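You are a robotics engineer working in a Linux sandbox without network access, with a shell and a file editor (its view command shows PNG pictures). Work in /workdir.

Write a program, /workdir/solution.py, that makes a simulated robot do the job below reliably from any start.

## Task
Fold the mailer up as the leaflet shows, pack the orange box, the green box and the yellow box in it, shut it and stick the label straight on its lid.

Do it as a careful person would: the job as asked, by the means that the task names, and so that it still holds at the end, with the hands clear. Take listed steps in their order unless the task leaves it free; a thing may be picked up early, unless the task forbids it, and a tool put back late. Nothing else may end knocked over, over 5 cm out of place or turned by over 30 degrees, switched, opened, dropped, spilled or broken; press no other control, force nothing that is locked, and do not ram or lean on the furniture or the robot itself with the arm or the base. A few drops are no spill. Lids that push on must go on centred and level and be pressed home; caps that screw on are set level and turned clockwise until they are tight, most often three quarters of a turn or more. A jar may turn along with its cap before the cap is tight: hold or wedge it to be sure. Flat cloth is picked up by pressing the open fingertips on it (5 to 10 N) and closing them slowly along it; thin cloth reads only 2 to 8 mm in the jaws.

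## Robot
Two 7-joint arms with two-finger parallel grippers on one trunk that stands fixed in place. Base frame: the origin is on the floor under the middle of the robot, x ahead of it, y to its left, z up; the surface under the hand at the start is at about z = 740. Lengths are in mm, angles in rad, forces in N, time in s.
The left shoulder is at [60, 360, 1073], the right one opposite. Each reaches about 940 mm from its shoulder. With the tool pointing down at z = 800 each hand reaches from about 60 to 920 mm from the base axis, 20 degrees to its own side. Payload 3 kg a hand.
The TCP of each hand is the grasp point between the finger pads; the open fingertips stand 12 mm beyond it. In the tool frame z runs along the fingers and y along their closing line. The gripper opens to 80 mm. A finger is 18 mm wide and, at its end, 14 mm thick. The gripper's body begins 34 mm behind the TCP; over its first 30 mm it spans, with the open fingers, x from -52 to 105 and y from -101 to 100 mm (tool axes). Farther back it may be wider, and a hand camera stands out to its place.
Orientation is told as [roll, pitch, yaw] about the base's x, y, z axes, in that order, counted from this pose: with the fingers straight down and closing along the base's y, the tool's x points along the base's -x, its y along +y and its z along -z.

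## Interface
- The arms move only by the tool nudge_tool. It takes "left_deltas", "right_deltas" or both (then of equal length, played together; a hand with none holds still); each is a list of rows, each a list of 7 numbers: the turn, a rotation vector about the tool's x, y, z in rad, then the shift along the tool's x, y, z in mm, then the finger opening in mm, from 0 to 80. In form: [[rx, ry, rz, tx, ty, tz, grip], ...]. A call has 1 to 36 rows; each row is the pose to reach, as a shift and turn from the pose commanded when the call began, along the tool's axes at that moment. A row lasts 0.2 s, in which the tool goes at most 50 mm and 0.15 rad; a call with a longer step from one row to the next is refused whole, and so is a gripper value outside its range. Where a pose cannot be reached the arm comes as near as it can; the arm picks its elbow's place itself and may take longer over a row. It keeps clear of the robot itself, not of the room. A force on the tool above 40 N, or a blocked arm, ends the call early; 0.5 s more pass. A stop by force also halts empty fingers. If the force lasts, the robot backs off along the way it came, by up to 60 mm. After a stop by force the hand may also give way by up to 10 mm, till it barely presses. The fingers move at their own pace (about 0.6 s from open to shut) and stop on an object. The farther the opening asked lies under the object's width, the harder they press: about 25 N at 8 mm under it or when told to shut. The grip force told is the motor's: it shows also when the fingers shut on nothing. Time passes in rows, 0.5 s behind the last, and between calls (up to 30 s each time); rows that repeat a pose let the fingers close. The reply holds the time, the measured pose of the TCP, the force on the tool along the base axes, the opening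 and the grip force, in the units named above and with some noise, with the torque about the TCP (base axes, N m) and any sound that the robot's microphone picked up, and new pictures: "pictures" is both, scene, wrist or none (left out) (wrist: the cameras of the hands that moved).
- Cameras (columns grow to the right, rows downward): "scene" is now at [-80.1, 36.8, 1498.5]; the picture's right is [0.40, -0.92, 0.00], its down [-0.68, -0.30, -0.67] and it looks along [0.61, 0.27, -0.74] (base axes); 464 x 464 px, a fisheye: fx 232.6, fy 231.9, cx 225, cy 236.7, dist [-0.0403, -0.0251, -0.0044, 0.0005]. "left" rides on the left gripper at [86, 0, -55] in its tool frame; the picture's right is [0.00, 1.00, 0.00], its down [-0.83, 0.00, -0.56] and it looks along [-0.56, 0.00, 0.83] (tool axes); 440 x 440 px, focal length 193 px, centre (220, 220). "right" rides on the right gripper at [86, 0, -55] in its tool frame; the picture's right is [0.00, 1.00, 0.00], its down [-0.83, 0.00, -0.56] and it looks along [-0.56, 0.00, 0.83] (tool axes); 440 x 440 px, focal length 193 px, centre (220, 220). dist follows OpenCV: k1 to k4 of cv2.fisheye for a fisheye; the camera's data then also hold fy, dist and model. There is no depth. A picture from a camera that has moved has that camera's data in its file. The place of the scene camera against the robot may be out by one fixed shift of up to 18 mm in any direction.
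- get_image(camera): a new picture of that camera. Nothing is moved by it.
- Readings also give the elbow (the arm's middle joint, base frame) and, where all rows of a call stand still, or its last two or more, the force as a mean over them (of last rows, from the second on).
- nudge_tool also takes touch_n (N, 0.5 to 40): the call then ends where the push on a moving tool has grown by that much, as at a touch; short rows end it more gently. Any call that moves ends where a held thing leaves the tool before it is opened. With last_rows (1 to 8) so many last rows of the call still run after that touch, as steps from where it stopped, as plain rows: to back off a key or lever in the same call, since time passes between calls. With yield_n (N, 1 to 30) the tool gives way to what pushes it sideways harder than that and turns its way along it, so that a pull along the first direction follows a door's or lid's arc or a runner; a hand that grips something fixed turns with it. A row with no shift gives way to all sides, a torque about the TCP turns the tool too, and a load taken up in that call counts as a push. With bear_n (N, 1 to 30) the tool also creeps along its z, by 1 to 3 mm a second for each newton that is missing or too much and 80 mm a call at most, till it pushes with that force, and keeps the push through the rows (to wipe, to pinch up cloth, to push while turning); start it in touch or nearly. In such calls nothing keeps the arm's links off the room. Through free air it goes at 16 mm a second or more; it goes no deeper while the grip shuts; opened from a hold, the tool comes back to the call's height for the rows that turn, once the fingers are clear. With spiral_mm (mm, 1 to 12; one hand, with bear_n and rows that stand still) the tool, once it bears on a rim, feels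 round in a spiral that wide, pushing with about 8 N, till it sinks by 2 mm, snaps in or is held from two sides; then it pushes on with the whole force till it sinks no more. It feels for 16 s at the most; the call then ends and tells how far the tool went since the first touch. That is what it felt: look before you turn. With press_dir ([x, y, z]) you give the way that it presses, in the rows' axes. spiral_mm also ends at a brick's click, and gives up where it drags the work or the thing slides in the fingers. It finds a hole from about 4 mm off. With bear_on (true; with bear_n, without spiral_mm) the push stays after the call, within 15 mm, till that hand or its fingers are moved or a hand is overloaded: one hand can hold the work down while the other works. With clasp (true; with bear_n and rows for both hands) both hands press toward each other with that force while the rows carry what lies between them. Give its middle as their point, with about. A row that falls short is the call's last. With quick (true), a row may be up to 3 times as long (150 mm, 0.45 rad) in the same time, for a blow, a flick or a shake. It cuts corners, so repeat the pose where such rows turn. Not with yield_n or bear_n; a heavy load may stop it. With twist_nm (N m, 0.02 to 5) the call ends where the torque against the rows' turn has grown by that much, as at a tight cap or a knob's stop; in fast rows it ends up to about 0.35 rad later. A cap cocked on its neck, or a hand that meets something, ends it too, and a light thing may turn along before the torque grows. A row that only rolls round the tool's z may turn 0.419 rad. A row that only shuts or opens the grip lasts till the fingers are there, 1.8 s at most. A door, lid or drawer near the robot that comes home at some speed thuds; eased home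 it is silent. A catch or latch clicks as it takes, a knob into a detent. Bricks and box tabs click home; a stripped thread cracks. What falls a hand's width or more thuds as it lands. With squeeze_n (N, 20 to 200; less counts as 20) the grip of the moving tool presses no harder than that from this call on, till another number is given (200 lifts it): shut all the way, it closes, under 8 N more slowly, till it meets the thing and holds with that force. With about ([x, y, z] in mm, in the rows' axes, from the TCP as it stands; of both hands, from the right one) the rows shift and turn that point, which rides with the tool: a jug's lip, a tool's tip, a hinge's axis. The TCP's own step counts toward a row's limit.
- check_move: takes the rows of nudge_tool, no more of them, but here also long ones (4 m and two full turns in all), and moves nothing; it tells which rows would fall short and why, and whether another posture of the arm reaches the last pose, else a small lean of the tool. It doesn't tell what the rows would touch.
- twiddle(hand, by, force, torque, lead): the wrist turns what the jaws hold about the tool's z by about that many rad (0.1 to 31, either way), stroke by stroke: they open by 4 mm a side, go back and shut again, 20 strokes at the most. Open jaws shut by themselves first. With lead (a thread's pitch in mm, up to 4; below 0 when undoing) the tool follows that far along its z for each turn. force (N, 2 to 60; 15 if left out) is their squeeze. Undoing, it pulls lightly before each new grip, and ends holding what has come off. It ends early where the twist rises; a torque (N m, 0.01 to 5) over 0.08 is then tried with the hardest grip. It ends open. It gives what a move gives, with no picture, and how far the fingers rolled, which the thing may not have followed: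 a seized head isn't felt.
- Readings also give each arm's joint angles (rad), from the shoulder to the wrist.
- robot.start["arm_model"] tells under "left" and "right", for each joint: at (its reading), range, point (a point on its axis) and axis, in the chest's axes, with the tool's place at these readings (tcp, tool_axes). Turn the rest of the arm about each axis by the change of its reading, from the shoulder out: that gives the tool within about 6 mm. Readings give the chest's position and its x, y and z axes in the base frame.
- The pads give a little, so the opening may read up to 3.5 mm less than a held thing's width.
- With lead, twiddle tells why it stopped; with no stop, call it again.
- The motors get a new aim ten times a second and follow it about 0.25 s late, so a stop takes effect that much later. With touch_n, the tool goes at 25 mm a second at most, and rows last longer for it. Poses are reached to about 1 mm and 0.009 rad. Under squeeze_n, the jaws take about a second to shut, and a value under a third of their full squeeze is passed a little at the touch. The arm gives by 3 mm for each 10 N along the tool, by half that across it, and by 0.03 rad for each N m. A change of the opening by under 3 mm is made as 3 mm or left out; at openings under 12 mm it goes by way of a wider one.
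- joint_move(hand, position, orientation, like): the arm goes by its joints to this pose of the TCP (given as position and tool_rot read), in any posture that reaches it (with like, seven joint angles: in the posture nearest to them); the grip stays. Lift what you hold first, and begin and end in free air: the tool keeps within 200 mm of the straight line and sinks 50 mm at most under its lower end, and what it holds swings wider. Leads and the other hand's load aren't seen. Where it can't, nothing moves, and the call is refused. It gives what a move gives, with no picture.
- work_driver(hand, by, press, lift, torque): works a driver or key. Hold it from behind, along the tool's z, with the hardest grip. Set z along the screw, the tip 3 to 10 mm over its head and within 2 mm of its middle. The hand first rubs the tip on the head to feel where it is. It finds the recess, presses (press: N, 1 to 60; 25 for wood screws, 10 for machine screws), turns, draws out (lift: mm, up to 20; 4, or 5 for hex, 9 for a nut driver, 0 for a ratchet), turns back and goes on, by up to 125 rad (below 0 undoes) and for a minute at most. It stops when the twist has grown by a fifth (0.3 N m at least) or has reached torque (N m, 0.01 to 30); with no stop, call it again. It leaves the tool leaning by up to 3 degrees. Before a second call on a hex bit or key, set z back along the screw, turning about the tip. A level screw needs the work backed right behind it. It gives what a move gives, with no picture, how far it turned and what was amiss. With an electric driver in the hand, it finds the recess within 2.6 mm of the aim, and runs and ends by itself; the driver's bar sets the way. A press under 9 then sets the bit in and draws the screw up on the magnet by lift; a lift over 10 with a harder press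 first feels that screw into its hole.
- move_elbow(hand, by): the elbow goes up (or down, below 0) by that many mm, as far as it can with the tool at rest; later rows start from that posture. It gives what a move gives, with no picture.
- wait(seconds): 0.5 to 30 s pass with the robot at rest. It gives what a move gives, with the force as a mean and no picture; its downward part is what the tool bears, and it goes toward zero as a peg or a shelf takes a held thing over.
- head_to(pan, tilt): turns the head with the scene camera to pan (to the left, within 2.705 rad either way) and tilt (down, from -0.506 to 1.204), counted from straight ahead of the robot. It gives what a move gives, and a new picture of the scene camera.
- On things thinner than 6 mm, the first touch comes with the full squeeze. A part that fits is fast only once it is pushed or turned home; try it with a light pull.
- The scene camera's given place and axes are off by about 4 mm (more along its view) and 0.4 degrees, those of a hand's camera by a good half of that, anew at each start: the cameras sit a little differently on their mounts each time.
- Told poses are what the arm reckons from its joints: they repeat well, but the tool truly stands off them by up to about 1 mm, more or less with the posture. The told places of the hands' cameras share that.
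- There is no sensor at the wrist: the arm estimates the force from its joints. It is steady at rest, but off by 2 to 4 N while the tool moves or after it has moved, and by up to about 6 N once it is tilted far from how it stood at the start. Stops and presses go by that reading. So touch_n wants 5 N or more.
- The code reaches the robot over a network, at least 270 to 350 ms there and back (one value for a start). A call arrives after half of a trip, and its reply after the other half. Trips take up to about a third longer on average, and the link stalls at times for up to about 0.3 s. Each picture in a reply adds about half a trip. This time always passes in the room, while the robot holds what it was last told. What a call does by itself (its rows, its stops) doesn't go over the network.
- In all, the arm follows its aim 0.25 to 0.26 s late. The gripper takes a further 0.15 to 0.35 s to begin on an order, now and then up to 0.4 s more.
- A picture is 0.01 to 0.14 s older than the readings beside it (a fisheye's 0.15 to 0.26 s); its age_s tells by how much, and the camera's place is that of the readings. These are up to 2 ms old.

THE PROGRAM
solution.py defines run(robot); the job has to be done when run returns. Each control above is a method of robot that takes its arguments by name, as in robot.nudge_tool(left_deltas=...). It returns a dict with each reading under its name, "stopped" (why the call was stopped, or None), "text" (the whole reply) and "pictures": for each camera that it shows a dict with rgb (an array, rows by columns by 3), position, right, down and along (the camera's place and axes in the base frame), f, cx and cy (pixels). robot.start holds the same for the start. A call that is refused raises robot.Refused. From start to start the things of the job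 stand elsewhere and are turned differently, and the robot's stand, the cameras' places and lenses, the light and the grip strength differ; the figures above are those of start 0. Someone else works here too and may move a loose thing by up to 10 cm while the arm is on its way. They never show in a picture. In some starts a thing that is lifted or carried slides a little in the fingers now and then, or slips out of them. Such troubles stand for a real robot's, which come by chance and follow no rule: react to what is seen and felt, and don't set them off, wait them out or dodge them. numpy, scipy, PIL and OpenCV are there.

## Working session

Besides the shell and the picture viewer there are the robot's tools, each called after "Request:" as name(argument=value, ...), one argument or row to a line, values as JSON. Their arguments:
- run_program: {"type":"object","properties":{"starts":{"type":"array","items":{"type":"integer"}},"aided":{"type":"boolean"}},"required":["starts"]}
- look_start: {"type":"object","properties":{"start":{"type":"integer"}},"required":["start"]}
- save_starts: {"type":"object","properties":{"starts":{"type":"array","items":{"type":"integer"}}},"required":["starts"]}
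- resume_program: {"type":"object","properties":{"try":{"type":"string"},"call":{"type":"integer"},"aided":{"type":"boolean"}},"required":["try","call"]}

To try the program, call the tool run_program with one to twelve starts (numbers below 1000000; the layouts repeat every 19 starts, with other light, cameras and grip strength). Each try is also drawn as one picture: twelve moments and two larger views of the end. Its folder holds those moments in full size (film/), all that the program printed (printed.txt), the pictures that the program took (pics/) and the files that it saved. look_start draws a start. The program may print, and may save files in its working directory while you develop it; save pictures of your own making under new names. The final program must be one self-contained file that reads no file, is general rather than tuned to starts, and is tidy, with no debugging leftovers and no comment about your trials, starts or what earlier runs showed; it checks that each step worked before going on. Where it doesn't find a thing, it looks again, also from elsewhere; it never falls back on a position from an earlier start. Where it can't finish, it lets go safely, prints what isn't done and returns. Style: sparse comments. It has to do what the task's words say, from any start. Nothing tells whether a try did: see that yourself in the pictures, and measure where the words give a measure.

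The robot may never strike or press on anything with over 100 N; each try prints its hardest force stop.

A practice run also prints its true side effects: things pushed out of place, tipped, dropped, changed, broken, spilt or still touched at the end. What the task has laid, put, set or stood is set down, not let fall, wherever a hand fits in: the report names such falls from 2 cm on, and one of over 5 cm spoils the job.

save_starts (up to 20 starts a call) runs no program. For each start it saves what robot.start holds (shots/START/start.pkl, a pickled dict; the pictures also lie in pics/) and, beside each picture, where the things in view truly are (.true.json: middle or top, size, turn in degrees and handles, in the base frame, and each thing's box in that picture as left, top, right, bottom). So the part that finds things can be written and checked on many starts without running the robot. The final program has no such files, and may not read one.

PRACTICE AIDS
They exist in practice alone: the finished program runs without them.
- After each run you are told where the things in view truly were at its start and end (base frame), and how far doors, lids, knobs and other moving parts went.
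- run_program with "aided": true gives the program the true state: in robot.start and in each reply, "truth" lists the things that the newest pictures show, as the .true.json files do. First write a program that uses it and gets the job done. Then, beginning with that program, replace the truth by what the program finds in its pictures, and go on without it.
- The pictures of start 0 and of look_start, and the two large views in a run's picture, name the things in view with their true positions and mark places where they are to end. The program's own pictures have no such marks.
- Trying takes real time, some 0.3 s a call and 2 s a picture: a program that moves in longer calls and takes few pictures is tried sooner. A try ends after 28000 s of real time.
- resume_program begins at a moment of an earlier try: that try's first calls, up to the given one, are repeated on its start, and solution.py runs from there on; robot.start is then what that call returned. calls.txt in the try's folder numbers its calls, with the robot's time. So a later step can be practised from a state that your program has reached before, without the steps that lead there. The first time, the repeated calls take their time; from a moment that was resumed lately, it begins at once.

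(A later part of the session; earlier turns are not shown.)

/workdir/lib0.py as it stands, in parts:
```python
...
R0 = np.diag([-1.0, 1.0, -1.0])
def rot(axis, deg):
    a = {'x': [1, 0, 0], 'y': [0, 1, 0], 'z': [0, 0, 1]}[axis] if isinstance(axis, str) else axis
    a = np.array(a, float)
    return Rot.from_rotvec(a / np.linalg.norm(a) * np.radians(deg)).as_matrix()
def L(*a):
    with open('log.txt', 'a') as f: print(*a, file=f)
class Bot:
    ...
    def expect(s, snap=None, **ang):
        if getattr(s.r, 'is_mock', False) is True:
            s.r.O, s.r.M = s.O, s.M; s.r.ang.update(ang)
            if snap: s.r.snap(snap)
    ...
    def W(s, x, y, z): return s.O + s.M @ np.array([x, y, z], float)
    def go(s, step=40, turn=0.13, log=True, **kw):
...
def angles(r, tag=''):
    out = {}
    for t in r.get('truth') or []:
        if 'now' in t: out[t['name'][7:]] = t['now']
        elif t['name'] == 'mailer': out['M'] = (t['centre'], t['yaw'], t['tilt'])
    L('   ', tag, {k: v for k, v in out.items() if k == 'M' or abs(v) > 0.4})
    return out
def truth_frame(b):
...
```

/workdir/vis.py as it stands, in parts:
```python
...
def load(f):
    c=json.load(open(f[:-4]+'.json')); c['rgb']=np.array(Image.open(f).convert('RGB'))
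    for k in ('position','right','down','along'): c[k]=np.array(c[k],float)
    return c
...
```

```bash
cd /workdir && cat kin.py && cat mock.py
```

```text
"""offline model: arms, hands, mailer"""
import numpy as np, pickle, cv2
from scipy.spatial.transform import Rotation as Rot
from scipy.spatial import ConvexHull
from lib0 import rot, R0
np.set_printoptions(precision=2, suppress=True, linewidth=200)
AM = pickle.load(open('/workdir/shots/0/start.pkl','rb'))['arm_model']
CH = np.array([0,0,1073.])
def rv(a,t):
    K=np.array([[0,-a[2],a[1]],[a[2],0,-a[0]],[-a[1],a[0],0]]); return np.eye(3)+np.sin(t)*K+(1-np.cos(t))*K@K
class Arm:
    def __init__(s,h):
        m=AM[h]; s.h=h; s.at=np.array(m['at']); s.rng=np.array(m['range']); s.pt=np.array(m['point'])+CH
        s.ax=np.array(m['axis']); s.ax/=np.linalg.norm(s.ax,axis=1)[:,None]; s.tcp=np.array(m['tcp'])+CH; s.R=np.array(m['tool_axes']).T
    def fk(s,q):
        R=np.eye(3); t=np.zeros(3); P=[];A=[]
        for i in range(7):
            P.append(R@s.pt[i]+t); A.append(R@s.ax[i])
            Q=rv(s.ax[i],q[i]-s.at[i]); t=t+R@(s.pt[i]-Q@s.pt[i]); R=R@Q
        return R@s.tcp+t,R@s.R,np.array(P),np.array(A)
    def ik(s,p,R,q=None,it=60):
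        q=(s.at if q is None else q).copy(); mid=s.rng.mean(1); half=(s.rng[:,1]-s.rng[:,0])/2
        for k in range(it):
            p1,R1,P,A=s.fk(q)
            e=np.r_[(p-p1)/300,Rot.from_matrix(R@R1.T).as_rotvec()]
            J=np.vstack([np.cross(A,p1-P).T/300,A.T])
            u=(q-mid)/half; g=-u**7*0.3-0.01*u
            if k>it-12: g*=0
            Jp=J.T@np.linalg.inv(J@J.T+1e-4*np.eye(6))
            dq=Jp@e+(np.eye(7)-Jp@J)@g
            dq*=min(1,0.3/(np.abs(dq).max()+1e-9))
            q=np.clip(q+dq,s.rng[:,0],s.rng[:,1])
        p1,R1,P,A=s.fk(q)
        err=np.linalg.norm(p-p1)+300*np.linalg.norm(Rot.from_matrix(R@R1.T).as_rotvec())
        return q,err,np.minimum(q-s.rng[:,0],s.rng[:,1]-q)
    def follow(s,p,R,q=None,n=8):
        q=s.at if q is None else q
        p0,Ra,_,_=s.fk(q); r=Rot.from_matrix(Ra.T@R).as_rotvec()
        n=max(1,int(max(np.linalg.norm(r)/0.3,np.linalg.norm(p-p0)/100)))
        for k in range(1,n+1): q,err,mg=s.ik(p0+(p-p0)*k/n,Ra@Rot.from_rotvec(r*k/n).as_matrix(),q,it=60 if k==n else 20)
        return q,err,mg
ARM={h:Arm(h) for h in ('left','right')}
class Cvx:
    def __init__(s,name,V,col=(200,200,200)):
        s.name=name; s.V=np.array(V,float); s.col=col; s._h=None
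    def moved(s,p,R):
        c=Cvx(s.name,s.V@R.T+p,s.col); c._h=s.faces(); return c
    def faces(s):
        if s._h is None: s._h=ConvexHull(s.V).simplices
        return s._h
def gjk(A,B):
    """signed-ish distance between convex point sets (negative: rough depth)"""
    v=A.mean(0)-B.mean(0); S=[]
    for _ in range(40):
        w=A[np.argmin(A@v)]-B[np.argmax(B@v)]
        if S and v@v-v@w<1e-4*np.linalg.norm(v)+1e-9: return np.linalg.norm(v)
        S.append(w); v,S=closest(S)
        if v@v<1e-8: break
    else: return np.linalg.norm(v)
    D=(A[:,None]-B[None]).reshape(-1,3)
    return ConvexHull(D).equations[:,3].max()
def closest(S):
    import itertools
    best=None; n=len(S)
    for k in range(n):
        for c in itertools.combinations(range(n-1),k):
            T=np.array([S[i] for i in c]+[S[-1]])
            if k==0: v=T[0]
            else:
                E=T[:-1]-T[-1]; G=E@E.T
                if abs(np.linalg.det(G))<1e-9: continue
                l=np.linalg.solve(G,-E@T[-1])
                if l.min()<0 or l.sum()>1: continue
                v=T[-1]+l@E
            if best is None or v@v<best[0]@best[0]-1e-12: best=(v,list(T))
    return best
def box(x,y,z): return [[a,b,c] for a in x for b in y for c in z]
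def cyl(a,b,r,n=10):
    a=np.array(a,float);b=np.array(b,float); d=(b-a)/np.linalg.norm(b-a); u=np.cross(d,[0.3,0.5,0.81]); u/=np.linalg.norm(u); v=np.cross(d,u)
    return [c+r*(np.cos(t)*u+np.sin(t)*v) for c in (a,b) for t in np.arange(n)*2*np.pi/n]
def hand_parts(h,w):
    m=1 if h=='right' else -1; P=[]
    for s in (1,-1):
        P.append(Cvx('fing'+'+-'[s<0],box((-9,9),(s*w/2,s*(w/2+14)),(12,))+box((-10.5,10.5),(s*w/2,s*(w/2+26)),(-26,-36)),(60,60,60)))
    P.append(Cvx('body',box((-19,19),(-96,96),(-34,))+box((-22,22),(-102,102),(-45,))+box((-27,27),(-102,102),(-100,))+box((-32,32),(-45,45),(-90,-105))))
    P.append(Cvx('block',box((-53,-25),(-17,17),(-44,-82)),(30,30,30)))
    P.append(Cvx('cam',np.array(box((-13,13),(-13,13),(-13,13)))@rot('y',-34).T+[91,0,-63],(30,30,30)))
    P.append(Cvx('stalk',cyl((30,0,-92),(91,0,-63),5,6),(30,30,30)))
    P.append(Cvx('l7',cyl((0,0,-100),(0,0,-155),46)))
    P.append(Cvx('grip7',box((-30,30),(-92,92),(-108,-145))))
    P.append(Cvx('l6',cyl((0,0,-155),(0,0,-290),50)))
    return P
def arm_parts(h,p,R,w,q=None):
    P=[c.moved(p,R) for c in hand_parts(h,w)]
    if q is not None:
        _,_,J,A=ARM[h].fk(q); sg=1 if h=='right' else -1
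        P.append(Cvx('wrist',cyl(J[5]-50*A[5],J[5]+50*A[5],52)+cyl(p-207*R[:,2]-45*A[5],p-207*R[:,2]+45*A[5],45)))
        fa=A[4]*sg; e=J[5]-384*fa
        P.append(Cvx('fore',cyl(e,J[5]-230*fa,62)))
        P.append(Cvx('fore2',cyl(J[5]-230*fa,J[5]-229*fa,60)+cyl(J[5]+sg*50*A[5],J[5]+sg*130*A[5],48)))
        P.append(Cvx('elbow',cyl(J[3]-100*A[3],J[3]+100*A[3],62)))
        P.append(Cvx('upper',cyl(J[1],J[2],65)))
    for c in P:
        if c.col==(200,200,200): c.col=(230,190,170) if h=='left' else (170,200,235)
    return P
def sym(P): return P+[(x,-y) for x,y in P[::-1]]
def mir(P): return [(x,-y) for x,y in P]
def mx(P): return [(-x,y) for x,y in P]
EAR=[(63.5,95),(132,95),(130,126),(117,151),(66,151),(63.5,148)]
WING=[(138,87.5),(143,105),(155,123),(170,137),(187,150),(224,150),(246,87.5)]
PAN={'base':(None,None,None,sym([(-61.5,98.5),(61.5,98.5)])),
 'F':('base',(-61.5,0),(0,1),sym([(-134.5,95),(-61.5,95)])),
 'B':('base',(61.5,0),(0,-1),sym([(61.5,95),(134.5,95)])),
 'lid':('B',(134.5,0),(0,-1),sym([(134.5,87.5),(254,87.5)])),
 'tuck':('lid',(254,0),(0,-1),sym([(254,81.5),(302,81.5),(315,76),(320,64)]))}
for n,s in (('l',1),('r',-1)):
    f=(lambda P:P) if s>0 else mir
    PAN[n+'FE']=('F',(0,95*s),(s,0),f(mx(EAR))); PAN[n+'BE']=('B',(0,95*s),(s,0),f(EAR))
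    PAN[n+'O']=('base',(0,98.5*s),(s,0),f([(-62.3,98.5),(62.3,98.5),(62.3,171.4),(-62.3,171.4)]))
    PAN[n+'T']=(n+'O',(0,171.4*s),(s,0),f([(-58.5,171.4),(58.5,171.4),(58.5,178.2),(-58.5,178.2)]))
    PAN[n+'I']=(n+'T',(0,178.2*s),(s,0),f([(-58.3,178.2),(58.3,178.2),(55,248),(-55,248)]))
    PAN[n+'W']=('lid',(0,87.5*s),(s,0),f(WING))
def frames(ang):
    T={}
    for n,(par,pv,ax,poly) in PAN.items():
        if par is None: T[n]=(np.zeros(3),np.eye(3)); continue
        t,R=T[par]; Q=rot([*ax,0],ang.get(n,0)); c=np.array([*pv,1.5])
        T[n]=(t+R@(c-Q@c),R@Q)
    return T
def mailer_parts(ang,O=np.zeros(3),M=np.eye(3)):
    T=frames(ang)
    return [Cvx(n,[[x,y,z] for x,y in PAN[n][3] for z in (0,3)],(170,130,80)).moved(O+M@T[n][0],M@T[n][1]) for n in PAN]
def near(A,B,lim=10,skip=()):
    out=[]
    for a in A:
        la,ha=a.V.min(0),a.V.max(0)
        for b in B:
            if (a.name,b.name) in skip: continue
            if np.linalg.norm(np.maximum(0,np.maximum(la-b.V.max(0),b.V.min(0)-ha)))>lim: continue
            d=gjk(a.V,b.V)
            if d<lim: out.append((round(d,1),a.name,b.name))
    return sorted(out)
def render(parts,centre,az,el,scale=1.0,size=(500,500),text=''):
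    d=-np.array([np.cos(np.radians(el))*np.cos(np.radians(az)),np.cos(np.radians(el))*np.sin(np.radians(az)),np.sin(np.radians(el))])
    r=np.array([-np.sin(np.radians(az)),np.cos(np.radians(az)),0]); dn=np.cross(d,r)
    W,H=size; im=np.full((H,W,3),255,np.uint8); Z=np.full((H,W),1e9); I=np.full((H,W),-1)
    for k,c in enumerate(parts):
        U=(c.V-centre)@np.array([r,dn,d]).T*scale+[W/2,H/2,0]
        for f in c.faces():
            T=U[f]; n=np.cross(T[1]-T[0],T[2]-T[0])
            if abs(n[2])<1e-6: continue
            x0,y0=np.maximum(np.floor(T[:,:2].min(0)),0).astype(int); x1,y1=np.minimum(np.ceil(T[:,:2].max(0))+1,[W,H]).astype(int)
            if x1<=x0 or y1<=y0: continue
            m=np.zeros((y1-y0,x1-x0),np.uint8); cv2.fillConvexPoly(m,np.round((T[:,:2]-[x0,y0])*16).astype(np.int32),1,shift=4)
            yy,xx=np.nonzero(m); yy+=y0; xx+=x0
            z=np.clip(T[0,2]-(n[0]*(xx-T[0,0])+n[1]*(yy-T[0,1]))/n[2],T[:,2].min(),T[:,2].max()); ok=z<Z[yy,xx]; yy,xx=yy[ok],xx[ok]
            n/=np.linalg.norm(n); n*=-np.sign(n[2]); Z[yy,xx]=z[ok]; I[yy,xx]=k; im[yy,xx]=np.array(c.col)*(0.7+0.3*n@[-0.4,-0.6,-0.7])
    im[1:][I[1:]!=I[:-1]]=0; im[:,1:][I[:,1:]!=I[:,:-1]]=0
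    cv2.putText(im,text,(4,14),0,0.5,(200,0,0),1)
    return im
"""dry run of a program against the offline model"""
import sys, importlib.util
from kin import *
from PIL import Image
class Mock:
    class Refused(Exception): pass
    is_mock=True
    def __init__(s,start=0,every=2):
        s.start=pickle.load(open(f'/workdir/shots/{start}/start.pkl','rb')); s.q={};s.P={};s.w={}
        for h in ARM:
            s.q[h]=np.array(s.start[h+'_joint angles']); s.w[h]=80
            s.P[h]=(np.array(s.start[h+'_position']),Rot.from_euler('xyz',s.start[h+'_tool_rot']).as_matrix()@R0)
        import json
        s.start['truth']=list({t['name']:t for c in ('scene','left','right') for t in json.load(open(f'/workdir/shots/{start}/pics/000_{c}.true.json'))['things']}.values())
        s.n=0; s.t=0; s.ang={}; s.O=None; s.M=np.eye(3); s.frames=[]; s.every=every; s.tag=''; s.extra=[]; s.check=True
    def reply(s):
        r={'stopped':None,'text':'','clock':s.t,'pictures':{},'truth':[]}
        for h in ARM:
            r[h+'_position']=list(s.P[h][0]); r[h+'_tool_rot']=list(Rot.from_matrix(s.P[h][1]@R0.T).as_euler('xyz')); r[h+'_width']=s.w[h]; r[h+'_ft_force']=[0,0,0]; r[h+'_joint angles']=list(s.q[h]); r[h+'_grip_force']=0
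        return r
    def parts(s):
        A={h:arm_parts(h,*s.P[h],s.w[h],s.q[h]) for h in ARM}
        return A,(mailer_parts(s.ang,s.O,s.M) if s.O is not None else [])+s.extra
    def nudge_tool(s,left_deltas=None,right_deltas=None,**kw):
        D={h:d for h,d in (('left',left_deltas),('right',right_deltas)) if d is not None}; base=dict(s.P); s.n+=1
        N=len(next(iter(D.values()))); worst={}; ik={h:(0,9,0) for h in D}
        for i in range(N):
            moved=False
            for h,d in D.items():
                p,R=base[h]; new=(p+R@np.array(d[i][3:6]),R@Rot.from_rotvec(d[i][:3]).as_matrix())
                moved|=np.abs(new[0]-s.P[h][0]).max()>0.01 or np.abs(new[1]-s.P[h][1]).max()>1e-4 or s.w[h]!=d[i][6]
                s.P[h]=new; s.w[h]=d[i][6]
                s.q[h],e,m=ARM[h].ik(*new,s.q[h],it=16); ik[h]=(max(ik[h][0],e),min(ik[h][1],m.min()),m.argmin()+1 if m.min()<ik[h][1] else ik[h][2])
            s.t+=0.2
            if not s.check or not moved or (i%s.every and i<N-1): continue
            A,Mp=s.parts(); F=[]
            for h in D:
                F+=[(d,h[0]+a,b) for d,a,b in near(A[h],Mp,6) if not a.startswith('fing') or d<-4]
                F+=[(round(c.V[:,2].min()-740,1),h[0]+c.name,'table') for c in A[h] if c.V[:,2].min()<748 and not c.name.startswith('fing')]
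            F+=[(d,'l'+a,'r'+b) for d,a,b in near(A['left'],A['right'],25)]
            for d,a,b in F: worst[a,b]=min(worst.get((a,b),99),float(d))
        msg=[f'{a}/{b}:{d}' for (a,b),d in sorted(worst.items(),key=lambda t:t[1])][:7]+[f'IK {h} err{e:.0f} margin{m:.2f} j{j}' for h,(e,m,j) in ik.items() if e>1 or m<0.15]
        if msg: print(s.n,s.tag,*msg)
        return s.reply()
    def snap(s,text=''):
        A,Mp=s.parts(); s.frames.append((A['left']+A['right']+Mp,f'{s.n} {text or s.tag}',s.O))
    def film(s,f='v/a.png',views=((200,25),),scale=0.9,size=(450,400),cols=4):
        ims=[render(P,O+[0,0,130],az,el,scale,size,t) for P,t,O in s.frames for az,el in views]
        if not ims: return
        while len(ims)%cols: ims.append(ims[0]*0+255)
        Image.fromarray(np.vstack([np.hstack(ims[i:i+cols]) for i in range(0,len(ims),cols)])).save(f)
    def wait(s,**k): return s.reply()
    get_image=head_to=wait
if __name__=='__main__':
    sp=importlib.util.spec_from_file_location('sol','solution.py'); m=importlib.util.module_from_spec(sp); sp.loader.exec_module(m)
    m.L=lambda *a:None
    r=Mock(int(sys.argv[1]) if len(sys.argv)>1 else 0); m.run(r); r.film('v/film.png')
```

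View /workdir/start0/pics/000_scene.png

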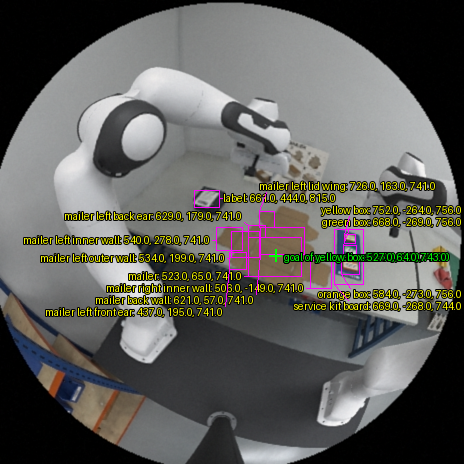

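```bash
cd /workdir && ls v runs && cat exp.py && cat vis.py lay.py summ.py && python3 -c "
import json
for t in json.load(open('shots/0/pics/000_scene.true.json'))['things']: print(t)
"
```

```text
runs:
002_start0
003_start0
004_start0
005_start0
006_start0
007_start0
008_start0
009_start0
010_start0
011_start2
012_start2

v:
a.png
b.png
film.png
m0.png
m1.png
m2.png
m3.png
m4.png
def run(robot):
    b = Bot(robot)
    M=truth_frame(b); W=b.W
    RL=M@rot('z',90)@R0; RR=M@rot('x',42)@rot('z',-90)@R0; b.expect()
    X=-92
    b.go(left=[(W(X,175,160),RL,0)],right=[(W(X,-100,160),RR,0)])
    b.go(right=[(W(X,-80,22),RR,0)],left=[(W(X,175,20),RL,0)])
    b.go(right=[(W(X,-80,10),RR,0)]*3,left=[(W(X,175,12.3),RL,0)]*3,step=1.5); b.expect('hold')
    def edge(th,Ln=56-3):
        a=np.radians(th)
        return W(X,95+9+Ln*np.cos(a)+1.5*np.sin(a),12.3+Ln*np.sin(a))
    b.go(left=[(edge(0),RL)]*2,step=4)
    r=b.go(left=[(edge(t),RL) for t in range(3,67,3)]+[(b.W(X,190,58),RL)],step=8,pictures='wrist'); angles(r,'rel')
    b.go(right=[(W(X,-80,30),RR),(W(X,-135,22),RR)]); b.go(right=[(W(X,-135,10),RR,0)]*2,step=1.5)
    def tip(th,tilt,rad=45,side=1):
        RT=M@rot('x',-tilt)@rot('z',90)@R0
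        a=np.radians(th); n=side*np.array([0,np.sin(a),-np.cos(a)])
        c=np.array([X,95+rad*np.cos(a),1.5+rad*np.sin(a)])+1.5*n
        loc=max(([sx*9,0,12] for sx in (-1,1)),key=lambda q:-(M.T@RT@q)@n)
        return W(*c)-RT@loc,RT
    T=lambda t:tip(t,np.interp(t,[90,150],[50,25]))
    b.go(left=[(W(X,190,34),T(30)[1]),(W(X,185,17),None),(W(X,150,17),None)])
    def cyc(th,dwell=0,lo=30):
        r=b.go(left=[T(t) for t in range(lo,th+1,5)]+[(None,None)]*2,pictures='wrist'); angles(r,th); b.expect(lFE=th)
        for i in range(dwell): robot.wait(seconds=30)
        r=b.go(left=[T(t) for t in range(th,lo-1,-10)]+[(None,None)]*2,pictures='wrist'); angles(r,f'rel dwell {dwell}')
    cyc(90); cyc(90); cyc(90); cyc(90,1); cyc(90,2)
    cyc(130); cyc(150); cyc(160); cyc(170)
    b.expect(lFE=95)
    b.go(left=[(W(X,170,110),RL),(W(X,50,110),RL),(W(X,60,57),RL)])
    for th in (80,60,40,20,5):
        r=b.go(left=[tip(t,0,48,-1) for t in range(110,th-1,-5)]+[(None,None)]*2,pictures='wrist'); angles(r,th)
        r=b.go(left=[tip(t,0,48,-1) for t in range(th,111,5)]+[(None,None)]*2,pictures='wrist'); angles(r,'rel')
import numpy as np, cv2, json, glob, pickle
from PIL import Image
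def load(f):
    c=json.load(open(f[:-4]+'.json')); c['rgb']=np.array(Image.open(f).convert('RGB'))
    for k in ('position','right','down','along'): c[k]=np.array(c[k],float)
    return c
def project(c,P):
    d=np.asarray(P,float)-c['position']
    x,y,z=d@c['right'],d@c['down'],d@c['along']
    if c.get('model')=='fisheye':
        r=np.hypot(x,y); th=np.arctan2(r,z); k=c['dist']
        td=th*(1+k[0]*th**2+k[1]*th**4+k[2]*th**6+k[3]*th**8)/np.maximum(r,1e-9)
        return np.stack([c['cx']+c['f']*x*td,c['cy']+c['fy']*y*td],-1)
    z=np.where(z>1,z,np.nan)
    return np.stack([c['cx']+c['f']*x/z,c['cy']+c['f']*y/z],-1)
def ortho(c,o,ex,ey,xr,yr,s):
    xs=np.arange(xr[0],xr[1],1/s); ys=np.arange(yr[0],yr[1],1/s)
    P=np.array(o,float)+xs[None,:,None]*np.array(ex)+ys[:,None,None]*np.array(ey)
    uv=np.nan_to_num(project(c,P),nan=-10).astype(np.float32)-0.5
    return cv2.remap(c['rgb'],uv[...,0],uv[...,1],cv2.INTER_CUBIC)
def grid(im,xr,yr,s,st=20):
    im=im.copy(); ov=im.copy()
    for x in range(int(np.ceil(xr[0]/st)*st),xr[1],st):
        u=int(round((x-xr[0])*s)); cv2.line(ov,(u,0),(u,im.shape[0]),(0,255,255),1); cv2.putText(im,str(x),(u+2,12),0,0.4,(255,0,0),1)
    for y in range(int(np.ceil(yr[0]/st)*st),yr[1],st):
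        v=int(round((y-yr[0])*s)); cv2.line(ov,(0,v),(im.shape[1],v),(0,255,255),1); cv2.putText(im,str(y),(0,v-2),0,0.4,(255,0,0),1)
    return cv2.addWeighted(im,0.8,ov,0.2,0)
from vis import *
ims=[]
for s in range(19):
    S=pickle.load(open(f'shots/{s}/start.pkl','rb'))
    im=ortho(S['pictures']['scene'],[0,0,740],[0,-1,0],[-1,0,0],(-650,650),(-1100,-150),0.29)
    T={t['name']:t for c in ('scene','left','right') for t in json.load(open(f'shots/{s}/pics/000_{c}.true.json'))['things']}
    e=[]
    for c in ('scene','left','right'):
        o=ortho(S['pictures'][c],[0,0,740],[1,0,0],[0,1,0],(150,520),(-600,600),1).astype(float)
        g=o.min(2); ok=(g[:,3:]>0)&(g[:,:-3]>0); d=np.where(ok,g[:,3:]-g[:,:-3],0); sc=(d>25).sum(0); e.append((150+1+sc.argmax(),int(sc.max())))
    print(s,T['mailer']['centre'][:2],T['mailer']['yaw']+90,e)
    for x in range(200,1100,100): cv2.putText(im,str(x),(0,int((1100-x)*0.29)+3),0,0.3,(255,0,0),1)
    cv2.putText(im,str(s),(180,15),0,0.6,(255,0,0),2)
    ims.append(im)
ims.append(ims[0]*0)
Image.fromarray(np.vstack([np.hstack(ims[i:i+5]) for i in range(0,20,5)])).save('v/a.png')
import json,glob,pickle
for s in range(19):
    T={}
    for c in ['scene','left','right']:
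        for t in json.load(open(f'shots/{s}/pics/000_{c}.true.json'))['things']:
            T[t['name']]=t
    st=pickle.load(open(f'shots/{s}/start.pkl','rb'))
    print('==',s,st['left_position'],st['right_position'],st['head pan, tilt'],st['chest position'], st['left_tool_rot'])
    for n,t in T.items():
        if 'moves' in t: continue
        print('   ',n,t.get('centre',t.get('top')),t.get('size'),t.get('yaw'),t.get('tilt'))
{'name': 'mailer', 'centre': [523.0, 65.0, 741.0], 'size': [196.0, 123.0, 3.0], 'yaw': -95.0, 'tilt': 0, 'foot_top_z': [740.0, 743.0], 'box': [248, 237, 301, 276]}
{'name': 'orange box', 'centre': [584.0, -273.0, 756.0], 'size': [78.0, 46.0, 16.0], 'yaw': -84.0, 'tilt': 0, 'foot_top_z': [748.0, 764.0], 'box': [341, 259, 359, 274]}
{'name': 'mailer inside', 'top': [527.0, 64.0, 743.0], 'size': [152.0, 96.0], 'yaw': -95.0}
{'name': 'green box', 'centre': [668.0, -269.0, 756.0], 'size': [64.0, 42.0, 16.0], 'yaw': -91.0, 'tilt': 0, 'foot_top_z': [748.0, 764.0], 'box': [343, 245, 356, 258]}
{'name': 'yellow box', 'centre': [752.0, -264.0, 756.0], 'size': [56.0, 36.0, 16.0], 'yaw': -85.0, 'tilt': 0, 'foot_top_z': [748.0, 764.0], 'box': [344, 234, 355, 243]}
{'name': 'label', 'centre': [661.0, 444.0, 815.0], 'size': [76.0, 114.0, 0.0], 'yaw': -91.0, 'tilt': 0, 'foot_top_z': [814.0, 816.0], 'box': [194, 190, 219, 207]}
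{'name': 'mailer left back ear', 'centre': [629.0, 179.0, 741.0], 'handles': [[627.0, 201.0, 741.0]], 'moves': 'turns', 'axis': [1.0, -0.08, 0.0], 'pivot': [629.0, 151.0, 741.0], 'now': 0.0, 'shut_open': [90.0, 0.0], 'box': [248, 225, 265, 237]}
{'name': 'mailer left outer wall', 'centre': [534.0, 199.0, 741.0], 'moves': 'turns', 'axis': [1.0, -0.08, 0.0], 'pivot': [531.0, 163.0, 741.0], 'now': 0.0, 'shut_open': [90.0, 0.0], 'box': [231, 231, 259, 257]}
{'name': 'mailer left wall top', 'centre': [537.0, 239.0, 741.0], 'moves': 'turns', 'axis': [1.0, -0.08, 0.0], 'pivot': [537.0, 235.0, 741.0], 'now': 0.0, 'shut_open': [90.0, 0.0]}
{'name': 'mailer left inner wall', 'centre': [540.0, 278.0, 741.0], 'handles': [[543.0, 306.0, 741.0]], 'moves': 'turns', 'axis': [1.0, -0.08, 0.0], 'pivot': [538.0, 242.0, 741.0], 'now': 0.0, 'shut_open': [90.0, 0.0], 'box': [216, 227, 242, 250]}
{'name': 'mailer left lid wing', 'centre': [726.0, 163.0, 741.0], 'handles': [[740.0, 190.0, 741.0]], 'moves': 'turns', 'axis': [1.0, -0.08, 0.0], 'pivot': [722.0, 136.0, 741.0], 'now': 0.0, 'shut_open': [90.0, 0.0], 'box': [259, 211, 274, 227]}
{'name': 'mailer right inner wall', 'centre': [506.0, -149.0, 741.0], 'handles': [[503.0, -177.0, 741.0]], 'moves': 'turns', 'axis': [-1.0, 0.08, 0.0], 'pivot': [509.0, -113.0, 741.0], 'now': 0.0, 'shut_open': [90.0, 0.0], 'box': [310, 260, 331, 288]}
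{'name': 'mailer back wall', 'centre': [621.0, 57.0, 741.0], 'moves': 'turns', 'axis': [-0.08, -1.0, 0.0], 'pivot': [584.0, 60.0, 741.0], 'now': -0.0, 'shut_open': [90.0, 0.0], 'box': [260, 227, 304, 254]}
{'name': 'service kit board', 'centre': [669.0, -268.0, 744.0], 'size': [130.0, 280.0, 8.0], 'yaw': -87.0, 'tilt': 0, 'foot_top_z': [740.0, 748.0], 'box': [334, 229, 363, 284]}
{'name': 'mailer left front ear', 'centre': [437.0, 195.0, 741.0], 'handles': [[442.0, 216.0, 741.0]], 'moves': 'turns', 'axis': [1.0, -0.08, 0.0], 'pivot': [432.0, 167.0, 741.0], 'now': -0.0, 'shut_open': [90.0, 0.0], 'box': [229, 252, 246, 269]}
{'name': 'mailer right wall top', 'centre': [509.0, -110.0, 741.0], 'moves': 'turns', 'axis': [-1.0, 0.08, 0.0], 'pivot': [509.0, -106.0, 741.0], 'now': 0.0, 'shut_open': [90.0, 0.0]}
```

```bash
cd /workdir && python3 lay.py; ls pics runs/002_start0 runs/002_start0/pics | head -60
```

```text
0 [523.0, 65.0] -5.0 [(np.int64(391), 202), (np.int64(416), 568), (np.int64(399), 515)]
1 [483.0, 99.0] 29.0 [(np.int64(332), 429), (np.int64(391), 266), (np.int64(348), 527)]
2 [455.0, -37.0] -1.0 [(np.int64(329), 366), (np.int64(223), 475), (np.int64(287), 403)]
3 [415.0, 44.0] -13.0 [(np.int64(301), 249), (np.int64(357), 604), (np.int64(517), 40)]
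4 [518.0, 72.0] -11.0 [(np.int64(364), 85), (np.int64(348), 573), (np.int64(439), 270)]
5 [454.0, 56.0] -39.0 [(np.int64(276), 474), (np.int64(417), 436), (np.int64(300), 429)]
6 [523.0, 58.0] -28.0 [(np.int64(332), 244), (np.int64(363), 257), (np.int64(403), 214)]
7 [571.0, -93.0] -25.0 [(np.int64(396), 75), (np.int64(445), 312), (np.int64(397), 526)]
8 [518.0, -83.0] 13.0 [(np.int64(398), 226), (np.int64(399), 496), (np.int64(400), 423)]
9 [379.0, -63.0] 1.0 [(np.int64(254), 379), (np.int64(311), 515), (np.int64(441), 99)]
10 [550.0, 70.0] 35.0 [(np.int64(396), 412), (np.int64(403), 349), (np.int64(479), 169)]
11 [569.0, -43.0] 29.0 [(np.int64(384), 254), (np.int64(437), 242), (np.int64(401), 516)]
12 [383.0, -130.0] -16.0 [(np.int64(250), 164), (np.int64(317), 480), (np.int64(253), 338)]
13 [548.0, 58.0] -21.0 [(np.int64(153), 342), (np.int64(419), 301), (np.int64(418), 86)]
14 [507.0, -35.0] -20.0 [(np.int64(331), 720), (np.int64(350), 588), (np.int64(350), 514)]
15 [575.0, -66.0] 33.0 [(np.int64(391), 74), (np.int64(402), 397), (np.int64(401), 442)]
16 [466.0, 105.0] -18.0 [(np.int64(334), 502), (np.int64(363), 313), (np.int64(436), 472)]
17 [444.0, 102.0] -24.0 [(np.int64(299), 341), (np.int64(463), 432), (np.int64(308), 436)]
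18 [458.0, -22.0] -21.0 [(np.int64(517), 80), (np.int64(369), 372), (np.int64(317), 469)]
pics:

runs/002_start0:
calls.txt
film
film.png
pics
printed.txt
solution.py

runs/002_start0/pics:
000_left.json
000_left.png
000_right.json
000_right.png
000_scene.json
000_scene.png
002_left.json
002_left.png
003_left.json
003_left.png
005_left.json
005_left.png
006_left.json
006_left.png
007_left.json
007_left.png
009_left.json
009_left.png
010_left.json
010_left.png
```

View /workdir/v/a.png

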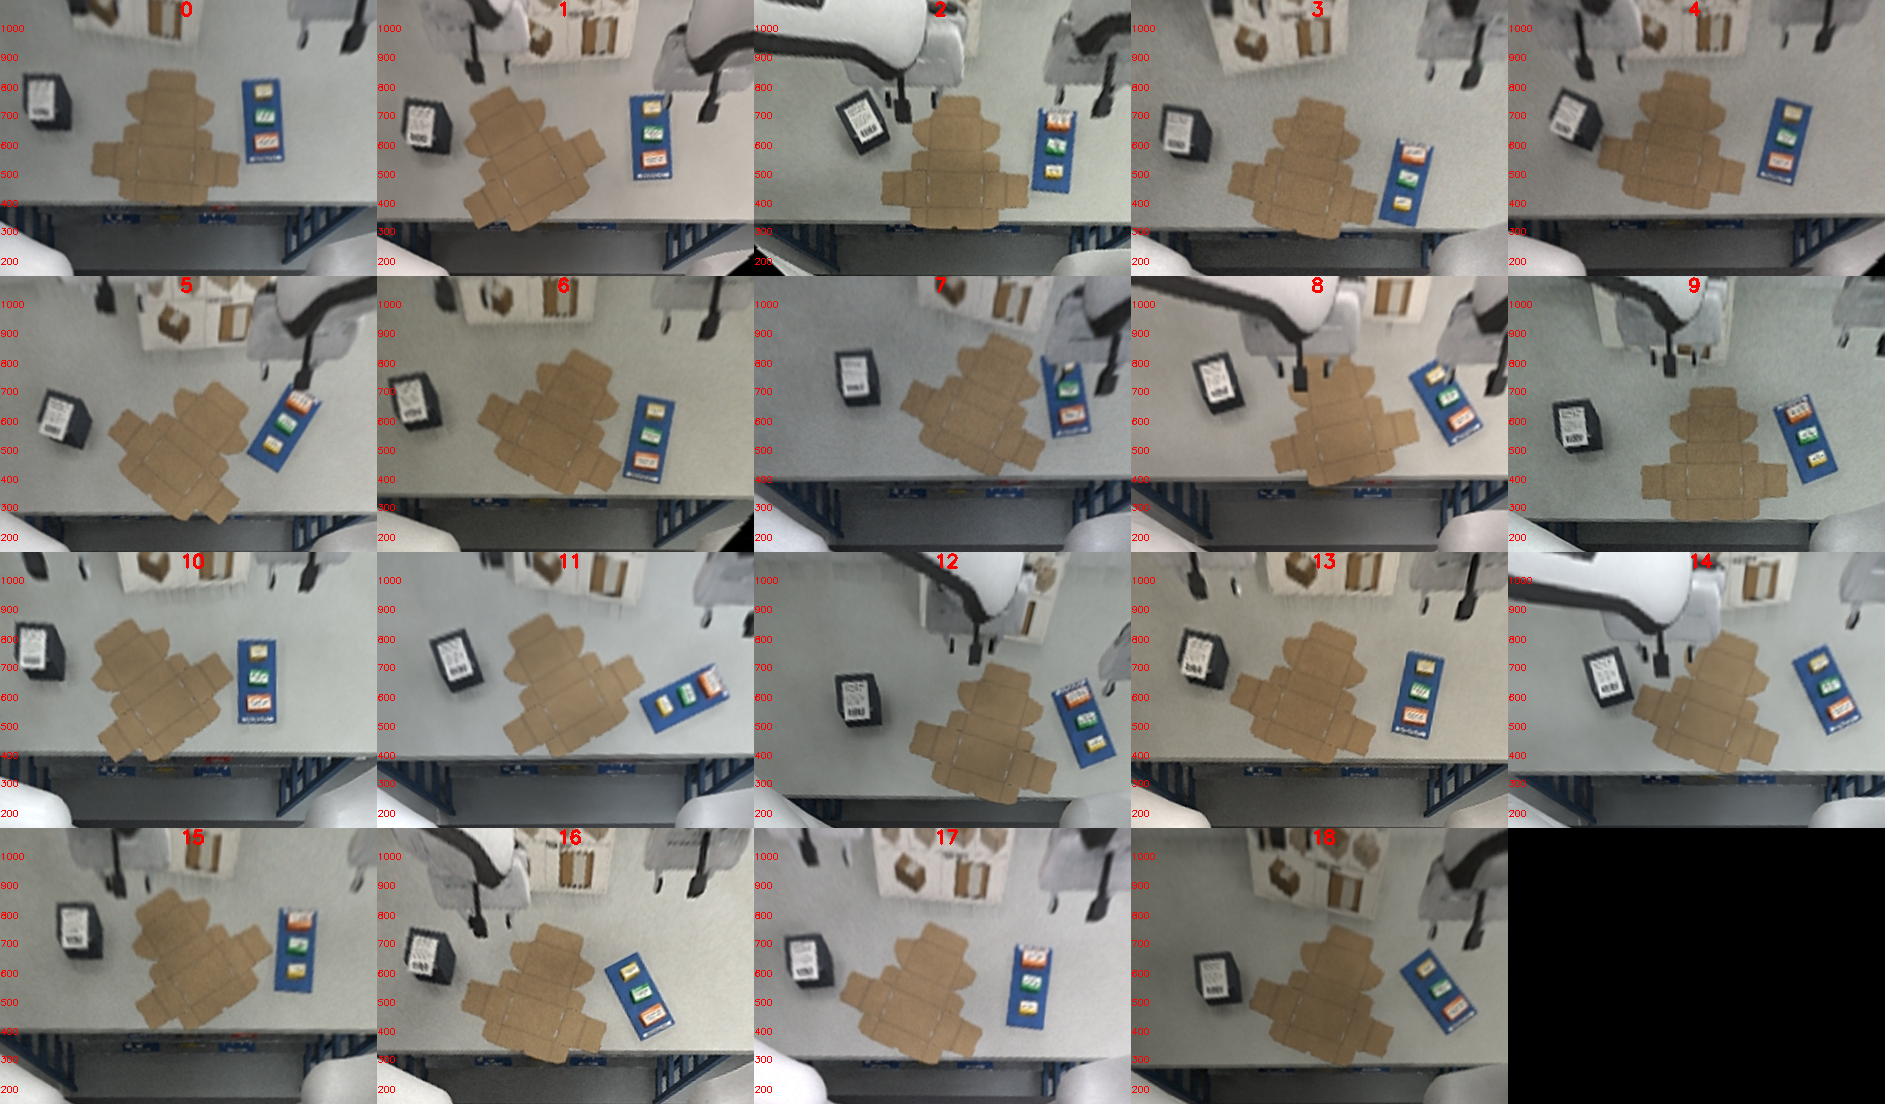

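```bash
cd /workdir
cat >> lib0.py <<'E'

def hand(cam=180, lean=0, tilt=0):
    a = np.radians(lean)
    return rot([-np.sin(a), np.cos(a), 0], tilt) @ rot('z', cam - 180) @ R0
def corners(R, g=0):
    return np.array([[sx * 9, sy * (g / 2 + t), 12] for sx in (-1, 1) for sy in (-1, 1) for t in (0, 14)]) @ R.T
def S(d): return np.sin(np.radians(d))
def C(d): return np.cos(np.radians(d))
def P(b, p, R, g=None): return (b.W(*p), b.M @ R, g)
def low(R, g, x, y, z):
    c = corners(R, g); k = c[:, 2] < c[:, 2].min() + 0.5
    return np.array([x, y, z]) - c[k].mean(0)
def peek(b, tag='', cam='scene'):
    r = b.r.get_image(camera=cam); return angles(r, tag)
def retruth(b):
    r = b.r.get_image(camera='scene')
    if getattr(b.r, 'is_mock', False) is True: return
    T = {t['name']: t for t in r['truth']}
    if 'mailer' not in T: L('no mailer in truth', list(T)); return
    m = T['mailer']; yaw = (m['yaw'] + 180) % 180 - 90
    K = {'mailer left outer wall': (0, 98.5), 'mailer right outer wall': (0, -98.5), 'mailer back wall': (61.5, 0), 'mailer front wall': (-61.5, 0)}
    A = [0j] + [complex(*v) for k, v in K.items() if k in T]; B = [complex(*m['centre'][:2])] + [complex(*T[k]['pivot'][:2]) for k in K if k in T]
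    A, B = np.array(A), np.array(B)
    z = np.sum((B - B.mean()) * np.conj(A - A.mean())) + 1e4 * np.exp(1j * np.radians(yaw)); z /= abs(z); o = B.mean() - z * A.mean()
    b.M = rot('z', np.degrees(np.angle(z))); b.O = np.array([o.real, o.imag, 740.])
    L('frame', b.O, round(np.degrees(np.angle(z)), 1)); angles(r)
E
cat > exp.py <<'E'
def drag(b, x, y):
    R = hand()
    b.go(left=[P(b, (0, 0, 150), R, 80), P(b, (0, 0, 22), R)], right=[(None, None)]*2)
    b.go(left=[P(b, (0, 0, 11), R)], step=1.5)
    b.O = np.array([x, y, 740.]); b.M = np.eye(3); b.expect()
    b.go(left=[P(b, (0, 0, 11), R)], step=10, turn=0.06)
    b.go(left=[P(b, (0, 0, 30), R), P(b, (0, 250, 250), R)])
def press(b, h, x, y, R, g=80, depth=8, **kw):
    b.go(**{h: [P(b, low(R, g, x, y, 7), R, g)]})
    b.go(**{h: [P(b, low(R, g, x, y, 3 - depth), R, g)]}, step=1.6)
def front(b):
    RH = hand(180, 0, 35); Y = -40
    b.go(left=[P(b, low(RH, 80, 45, 40, 80), RH, 80)], right=[P(b, (-165, Y, 120), hand(), 0)])
    press(b, 'left', 45, 40, RH)
    def tip(th, d=3.0):
        R = hand(180, 180, np.interp(th, [0, 50, 90], [0, 10, 15]))
        if th <= 80:
            e = np.array([-61.5 - (73 - d) * C(th) - 1.5 * S(th), Y, 1.5 + (73 - d) * S(th) - 1.5 * C(th)])
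            e += R[:, 2] * np.interp(th, [0, 50, 80], [0.2, 1.5, 14])
        else:
            e = np.array([-61.5 - 56 * C(th) - 1.5 * S(th), Y, 1.5 + 56 * S(th) - 1.5 * C(th)])
        return P(b, e - R @ [-9, 0, 12], R, 0)
    b.go(right=[P(b, (-152, Y, 20), hand())])
    b.go(right=[P(b, (-152, Y, 11.8), hand()), tip(0)], step=2.5); b.expect('F0')
    b.go(right=[tip(t) for t in range(4, 81, 4)]); b.expect('F80', F=80); peek(b, 'F80')
    b.go(right=[tip(t) for t in range(90, 171, 5)] + [(None, None)] * 2); b.expect('F170', F=170); peek(b, 'F170')
    b.expect(F=95)
    b.go(right=[tip(t) for t in range(160, 89, -10)] + [P(b, (-100, Y, 75), hand()), P(b, (-100, Y, 150), hand())])
    b.go(left=[P(b, low(RH, 80, 45, 40, 120), RH, 80)])
def run(robot):
    b = Bot(robot)
    truth_frame(b); b.expect()
    drag(b, 500, 65); retruth(b)
    front(b)
    b.go(left=[P(b, (60, 280, 250), hand())], right=[P(b, (60, -280, 250), hand())]); retruth(b)
E
cat lib0.py exp.py > solution.py; time python3 mock.py 0
```

```text
7  lfing+/base:-8.0 lfing-/base:-8.0
11  rfing+/F:-9.7 rfing-/F:-9.7 lcam/rbody:3.1 lcam/rgrip7:12.8 lstalk/rbody:18.0
12  rfing+/F:-6.9 rfing-/F:-6.9 rbody/F:-2.7 rbody/rFE:-1.4 lcam/rbody:5.3 lstalk/rbody:19.2 lcam/rgrip7:21.2
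real	0m4.050s
user	0m3.925s
sys	0m0.180s
```

View /workdir/v/film.png

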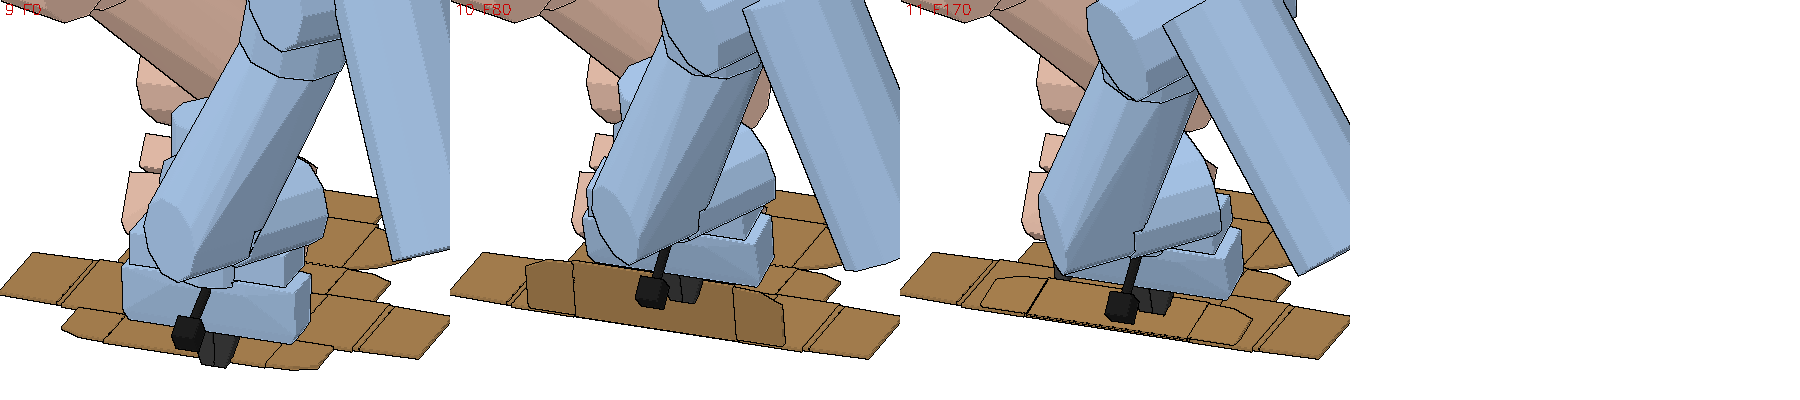

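```bash
cd /workdir && sed -i 's/RH = hand(180, 0, 35); Y = -40/RH = hand(180, 0, 42); Y = -45/; s/\[0, 10, 15\]/[0, 10, 20]/' exp.py && cat lib0.py exp.py > solution.py; python3 mock.py 0
```

```text
7  lfing+/base:-8.0 lfing-/base:-8.0 lblock/B:4.2 lblock/table:7.2
11  rfing+/F:-9.7 rfing-/F:-9.7 rbody/F:5.0
12  rfing+/F:-9.4 rfing-/F:-9.4 rbody/F:-8.6 rbody/rFE:-7.0
```

Request:
run_program(
  starts=[0],
  aided=true,
)

```text
start 0: the program ran to its end; ended at 43 s after 18 calls; force stops 0; side effects: none; picture: runs/013_start0/film.png
truly, at the start (base frame, mm): mailer middle [523.0, 65.0, 741.0], turned -95.0 degrees; orange box middle [584.0, -273.0, 756.0], turned -84.0 degrees; mailer inside top [527.0, 64.0, 743.0], turned -95.0 degrees; green box middle [668.0, -269.0, 756.0], turned -91.0 degrees; yellow box middle [752.0, -264.0, 756.0], turned -85.0 degrees; label middle [661.0, 444.0, 815.0], turned -91.0 degrees; mailer left back ear middle [629.0, 179.0, 741.0], turned to 0.0 degrees (shut 90.0, open 0.0); mailer left outer wall middle [534.0, 199.0, 741.0], turned to 0.0 degrees (shut 90.0, open 0.0); mailer left wall top middle [537.0, 239.0, 741.0], turned to 0.0 degrees (shut 90.0, open 0.0); mailer left inner wall middle [540.0, 278.0, 741.0], turned to 0.0 degrees (shut 90.0, open 0.0); mailer left lid wing middle [726.0, 163.0, 741.0], turned to 0.0 degrees (shut 90.0, open 0.0); mailer right inner wall middle [506.0, -149.0, 741.0], turned to 0.0 degrees (shut 90.0, open 0.0); mailer back wall middle [621.0, 57.0, 741.0], turned to -0.0 degrees (shut 90.0, open 0.0); service kit board middle [669.0, -268.0, 744.0], turned -87.0 degrees; mailer left front ear middle [437.0, 195.0, 741.0], turned to -0.0 degrees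 (shut 90.0, open 0.0); mailer right wall top middle [509.0, -110.0, 741.0], turned to 0.0 degrees (shut 90.0, open 0.0)
truly, at the end (base frame, mm): mailer middle [514.0, 64.0, 742.0], turned -94.0 degrees; orange box middle [584.0, -273.0, 756.0], turned -84.0 degrees; mailer inside top [518.0, 64.0, 743.0], turned -94.0 degrees; green box middle [668.0, -269.0, 756.0], turned -91.0 degrees; yellow box middle [752.0, -264.0, 756.0], turned -85.0 degrees; label middle [661.0, 444.0, 815.0], turned -91.0 degrees; label feeder middle [687.0, 444.0, 777.0], turned -91.0 degrees; mailer right inner wall middle [499.0, -150.0, 742.0], turned to -0.0 degrees (shut 90.0, open 0.0); mailer left inner wall middle [529.0, 277.0, 742.0], turned to -0.0 degrees (shut 90.0, open 0.0); mailer right wall top middle [502.0, -111.0, 742.0], turned to -0.0 degrees (shut 90.0, open 0.0); service kit board middle [669.0, -268.0, 744.0], turned -87.0 degrees; mailer left wall top middle [527.0, 238.0, 742.0], turned to -0.0 degrees (shut 90.0, open 0.0); mailer right outer wall middle [505.0, -71.0, 742.0], turned to 0.0 degrees (shut 90.0, open 0.0); mailer left outer wall middle [524.0, 198.0, 742.0], turned to 0.0 degrees (shut 90.0, open 0.0); mailer right back ear middle [602.0, -65.0, 742.0], turned to 0.0 degrees (shut 90.0, open 0.0); mailer left back ear middle [619.0, 179.0, 742.0], turned to 0.0 degrees (shut 90.0, open 0.0)
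truly, parts that move: mailer left back ear turns from 90 (shut) to 0 (open) degrees: 0 at the start, 0 to 0 on the way, 0 at the end; mailer left outer wall turns from 90 (shut) to 0 (open) degrees: 0 at the start, 0 to 0 on the way, 0 at the end; mailer left wall top turns from 90 (shut) to 0 (open) degrees: 0 at the start, 0 to 0 on the way, -0 at the end; mailer left inner wall turns from 90 (shut) to 0 (open) degrees: 0 at the start, 0 to 0 on the way, -0 at the end; mailer left lid wing turns from 90 (shut) to 0 (open) degrees: 0 at the start, 0 to 0 on the way, 0 at the end; mailer right inner wall turns from 90 (shut) to 0 (open) degrees: 0 at the start, 0 to 0 on the way, -0 at the end; mailer back wall turns from 90 (shut) to 0 (open) degrees: -0 at the start, -0 to -0 on the way, 0 at the end; mailer left front ear turns from 90 (shut) to 0 (open) degrees: -0 at the start, -0 to -0 on the way, 0 at the end
```

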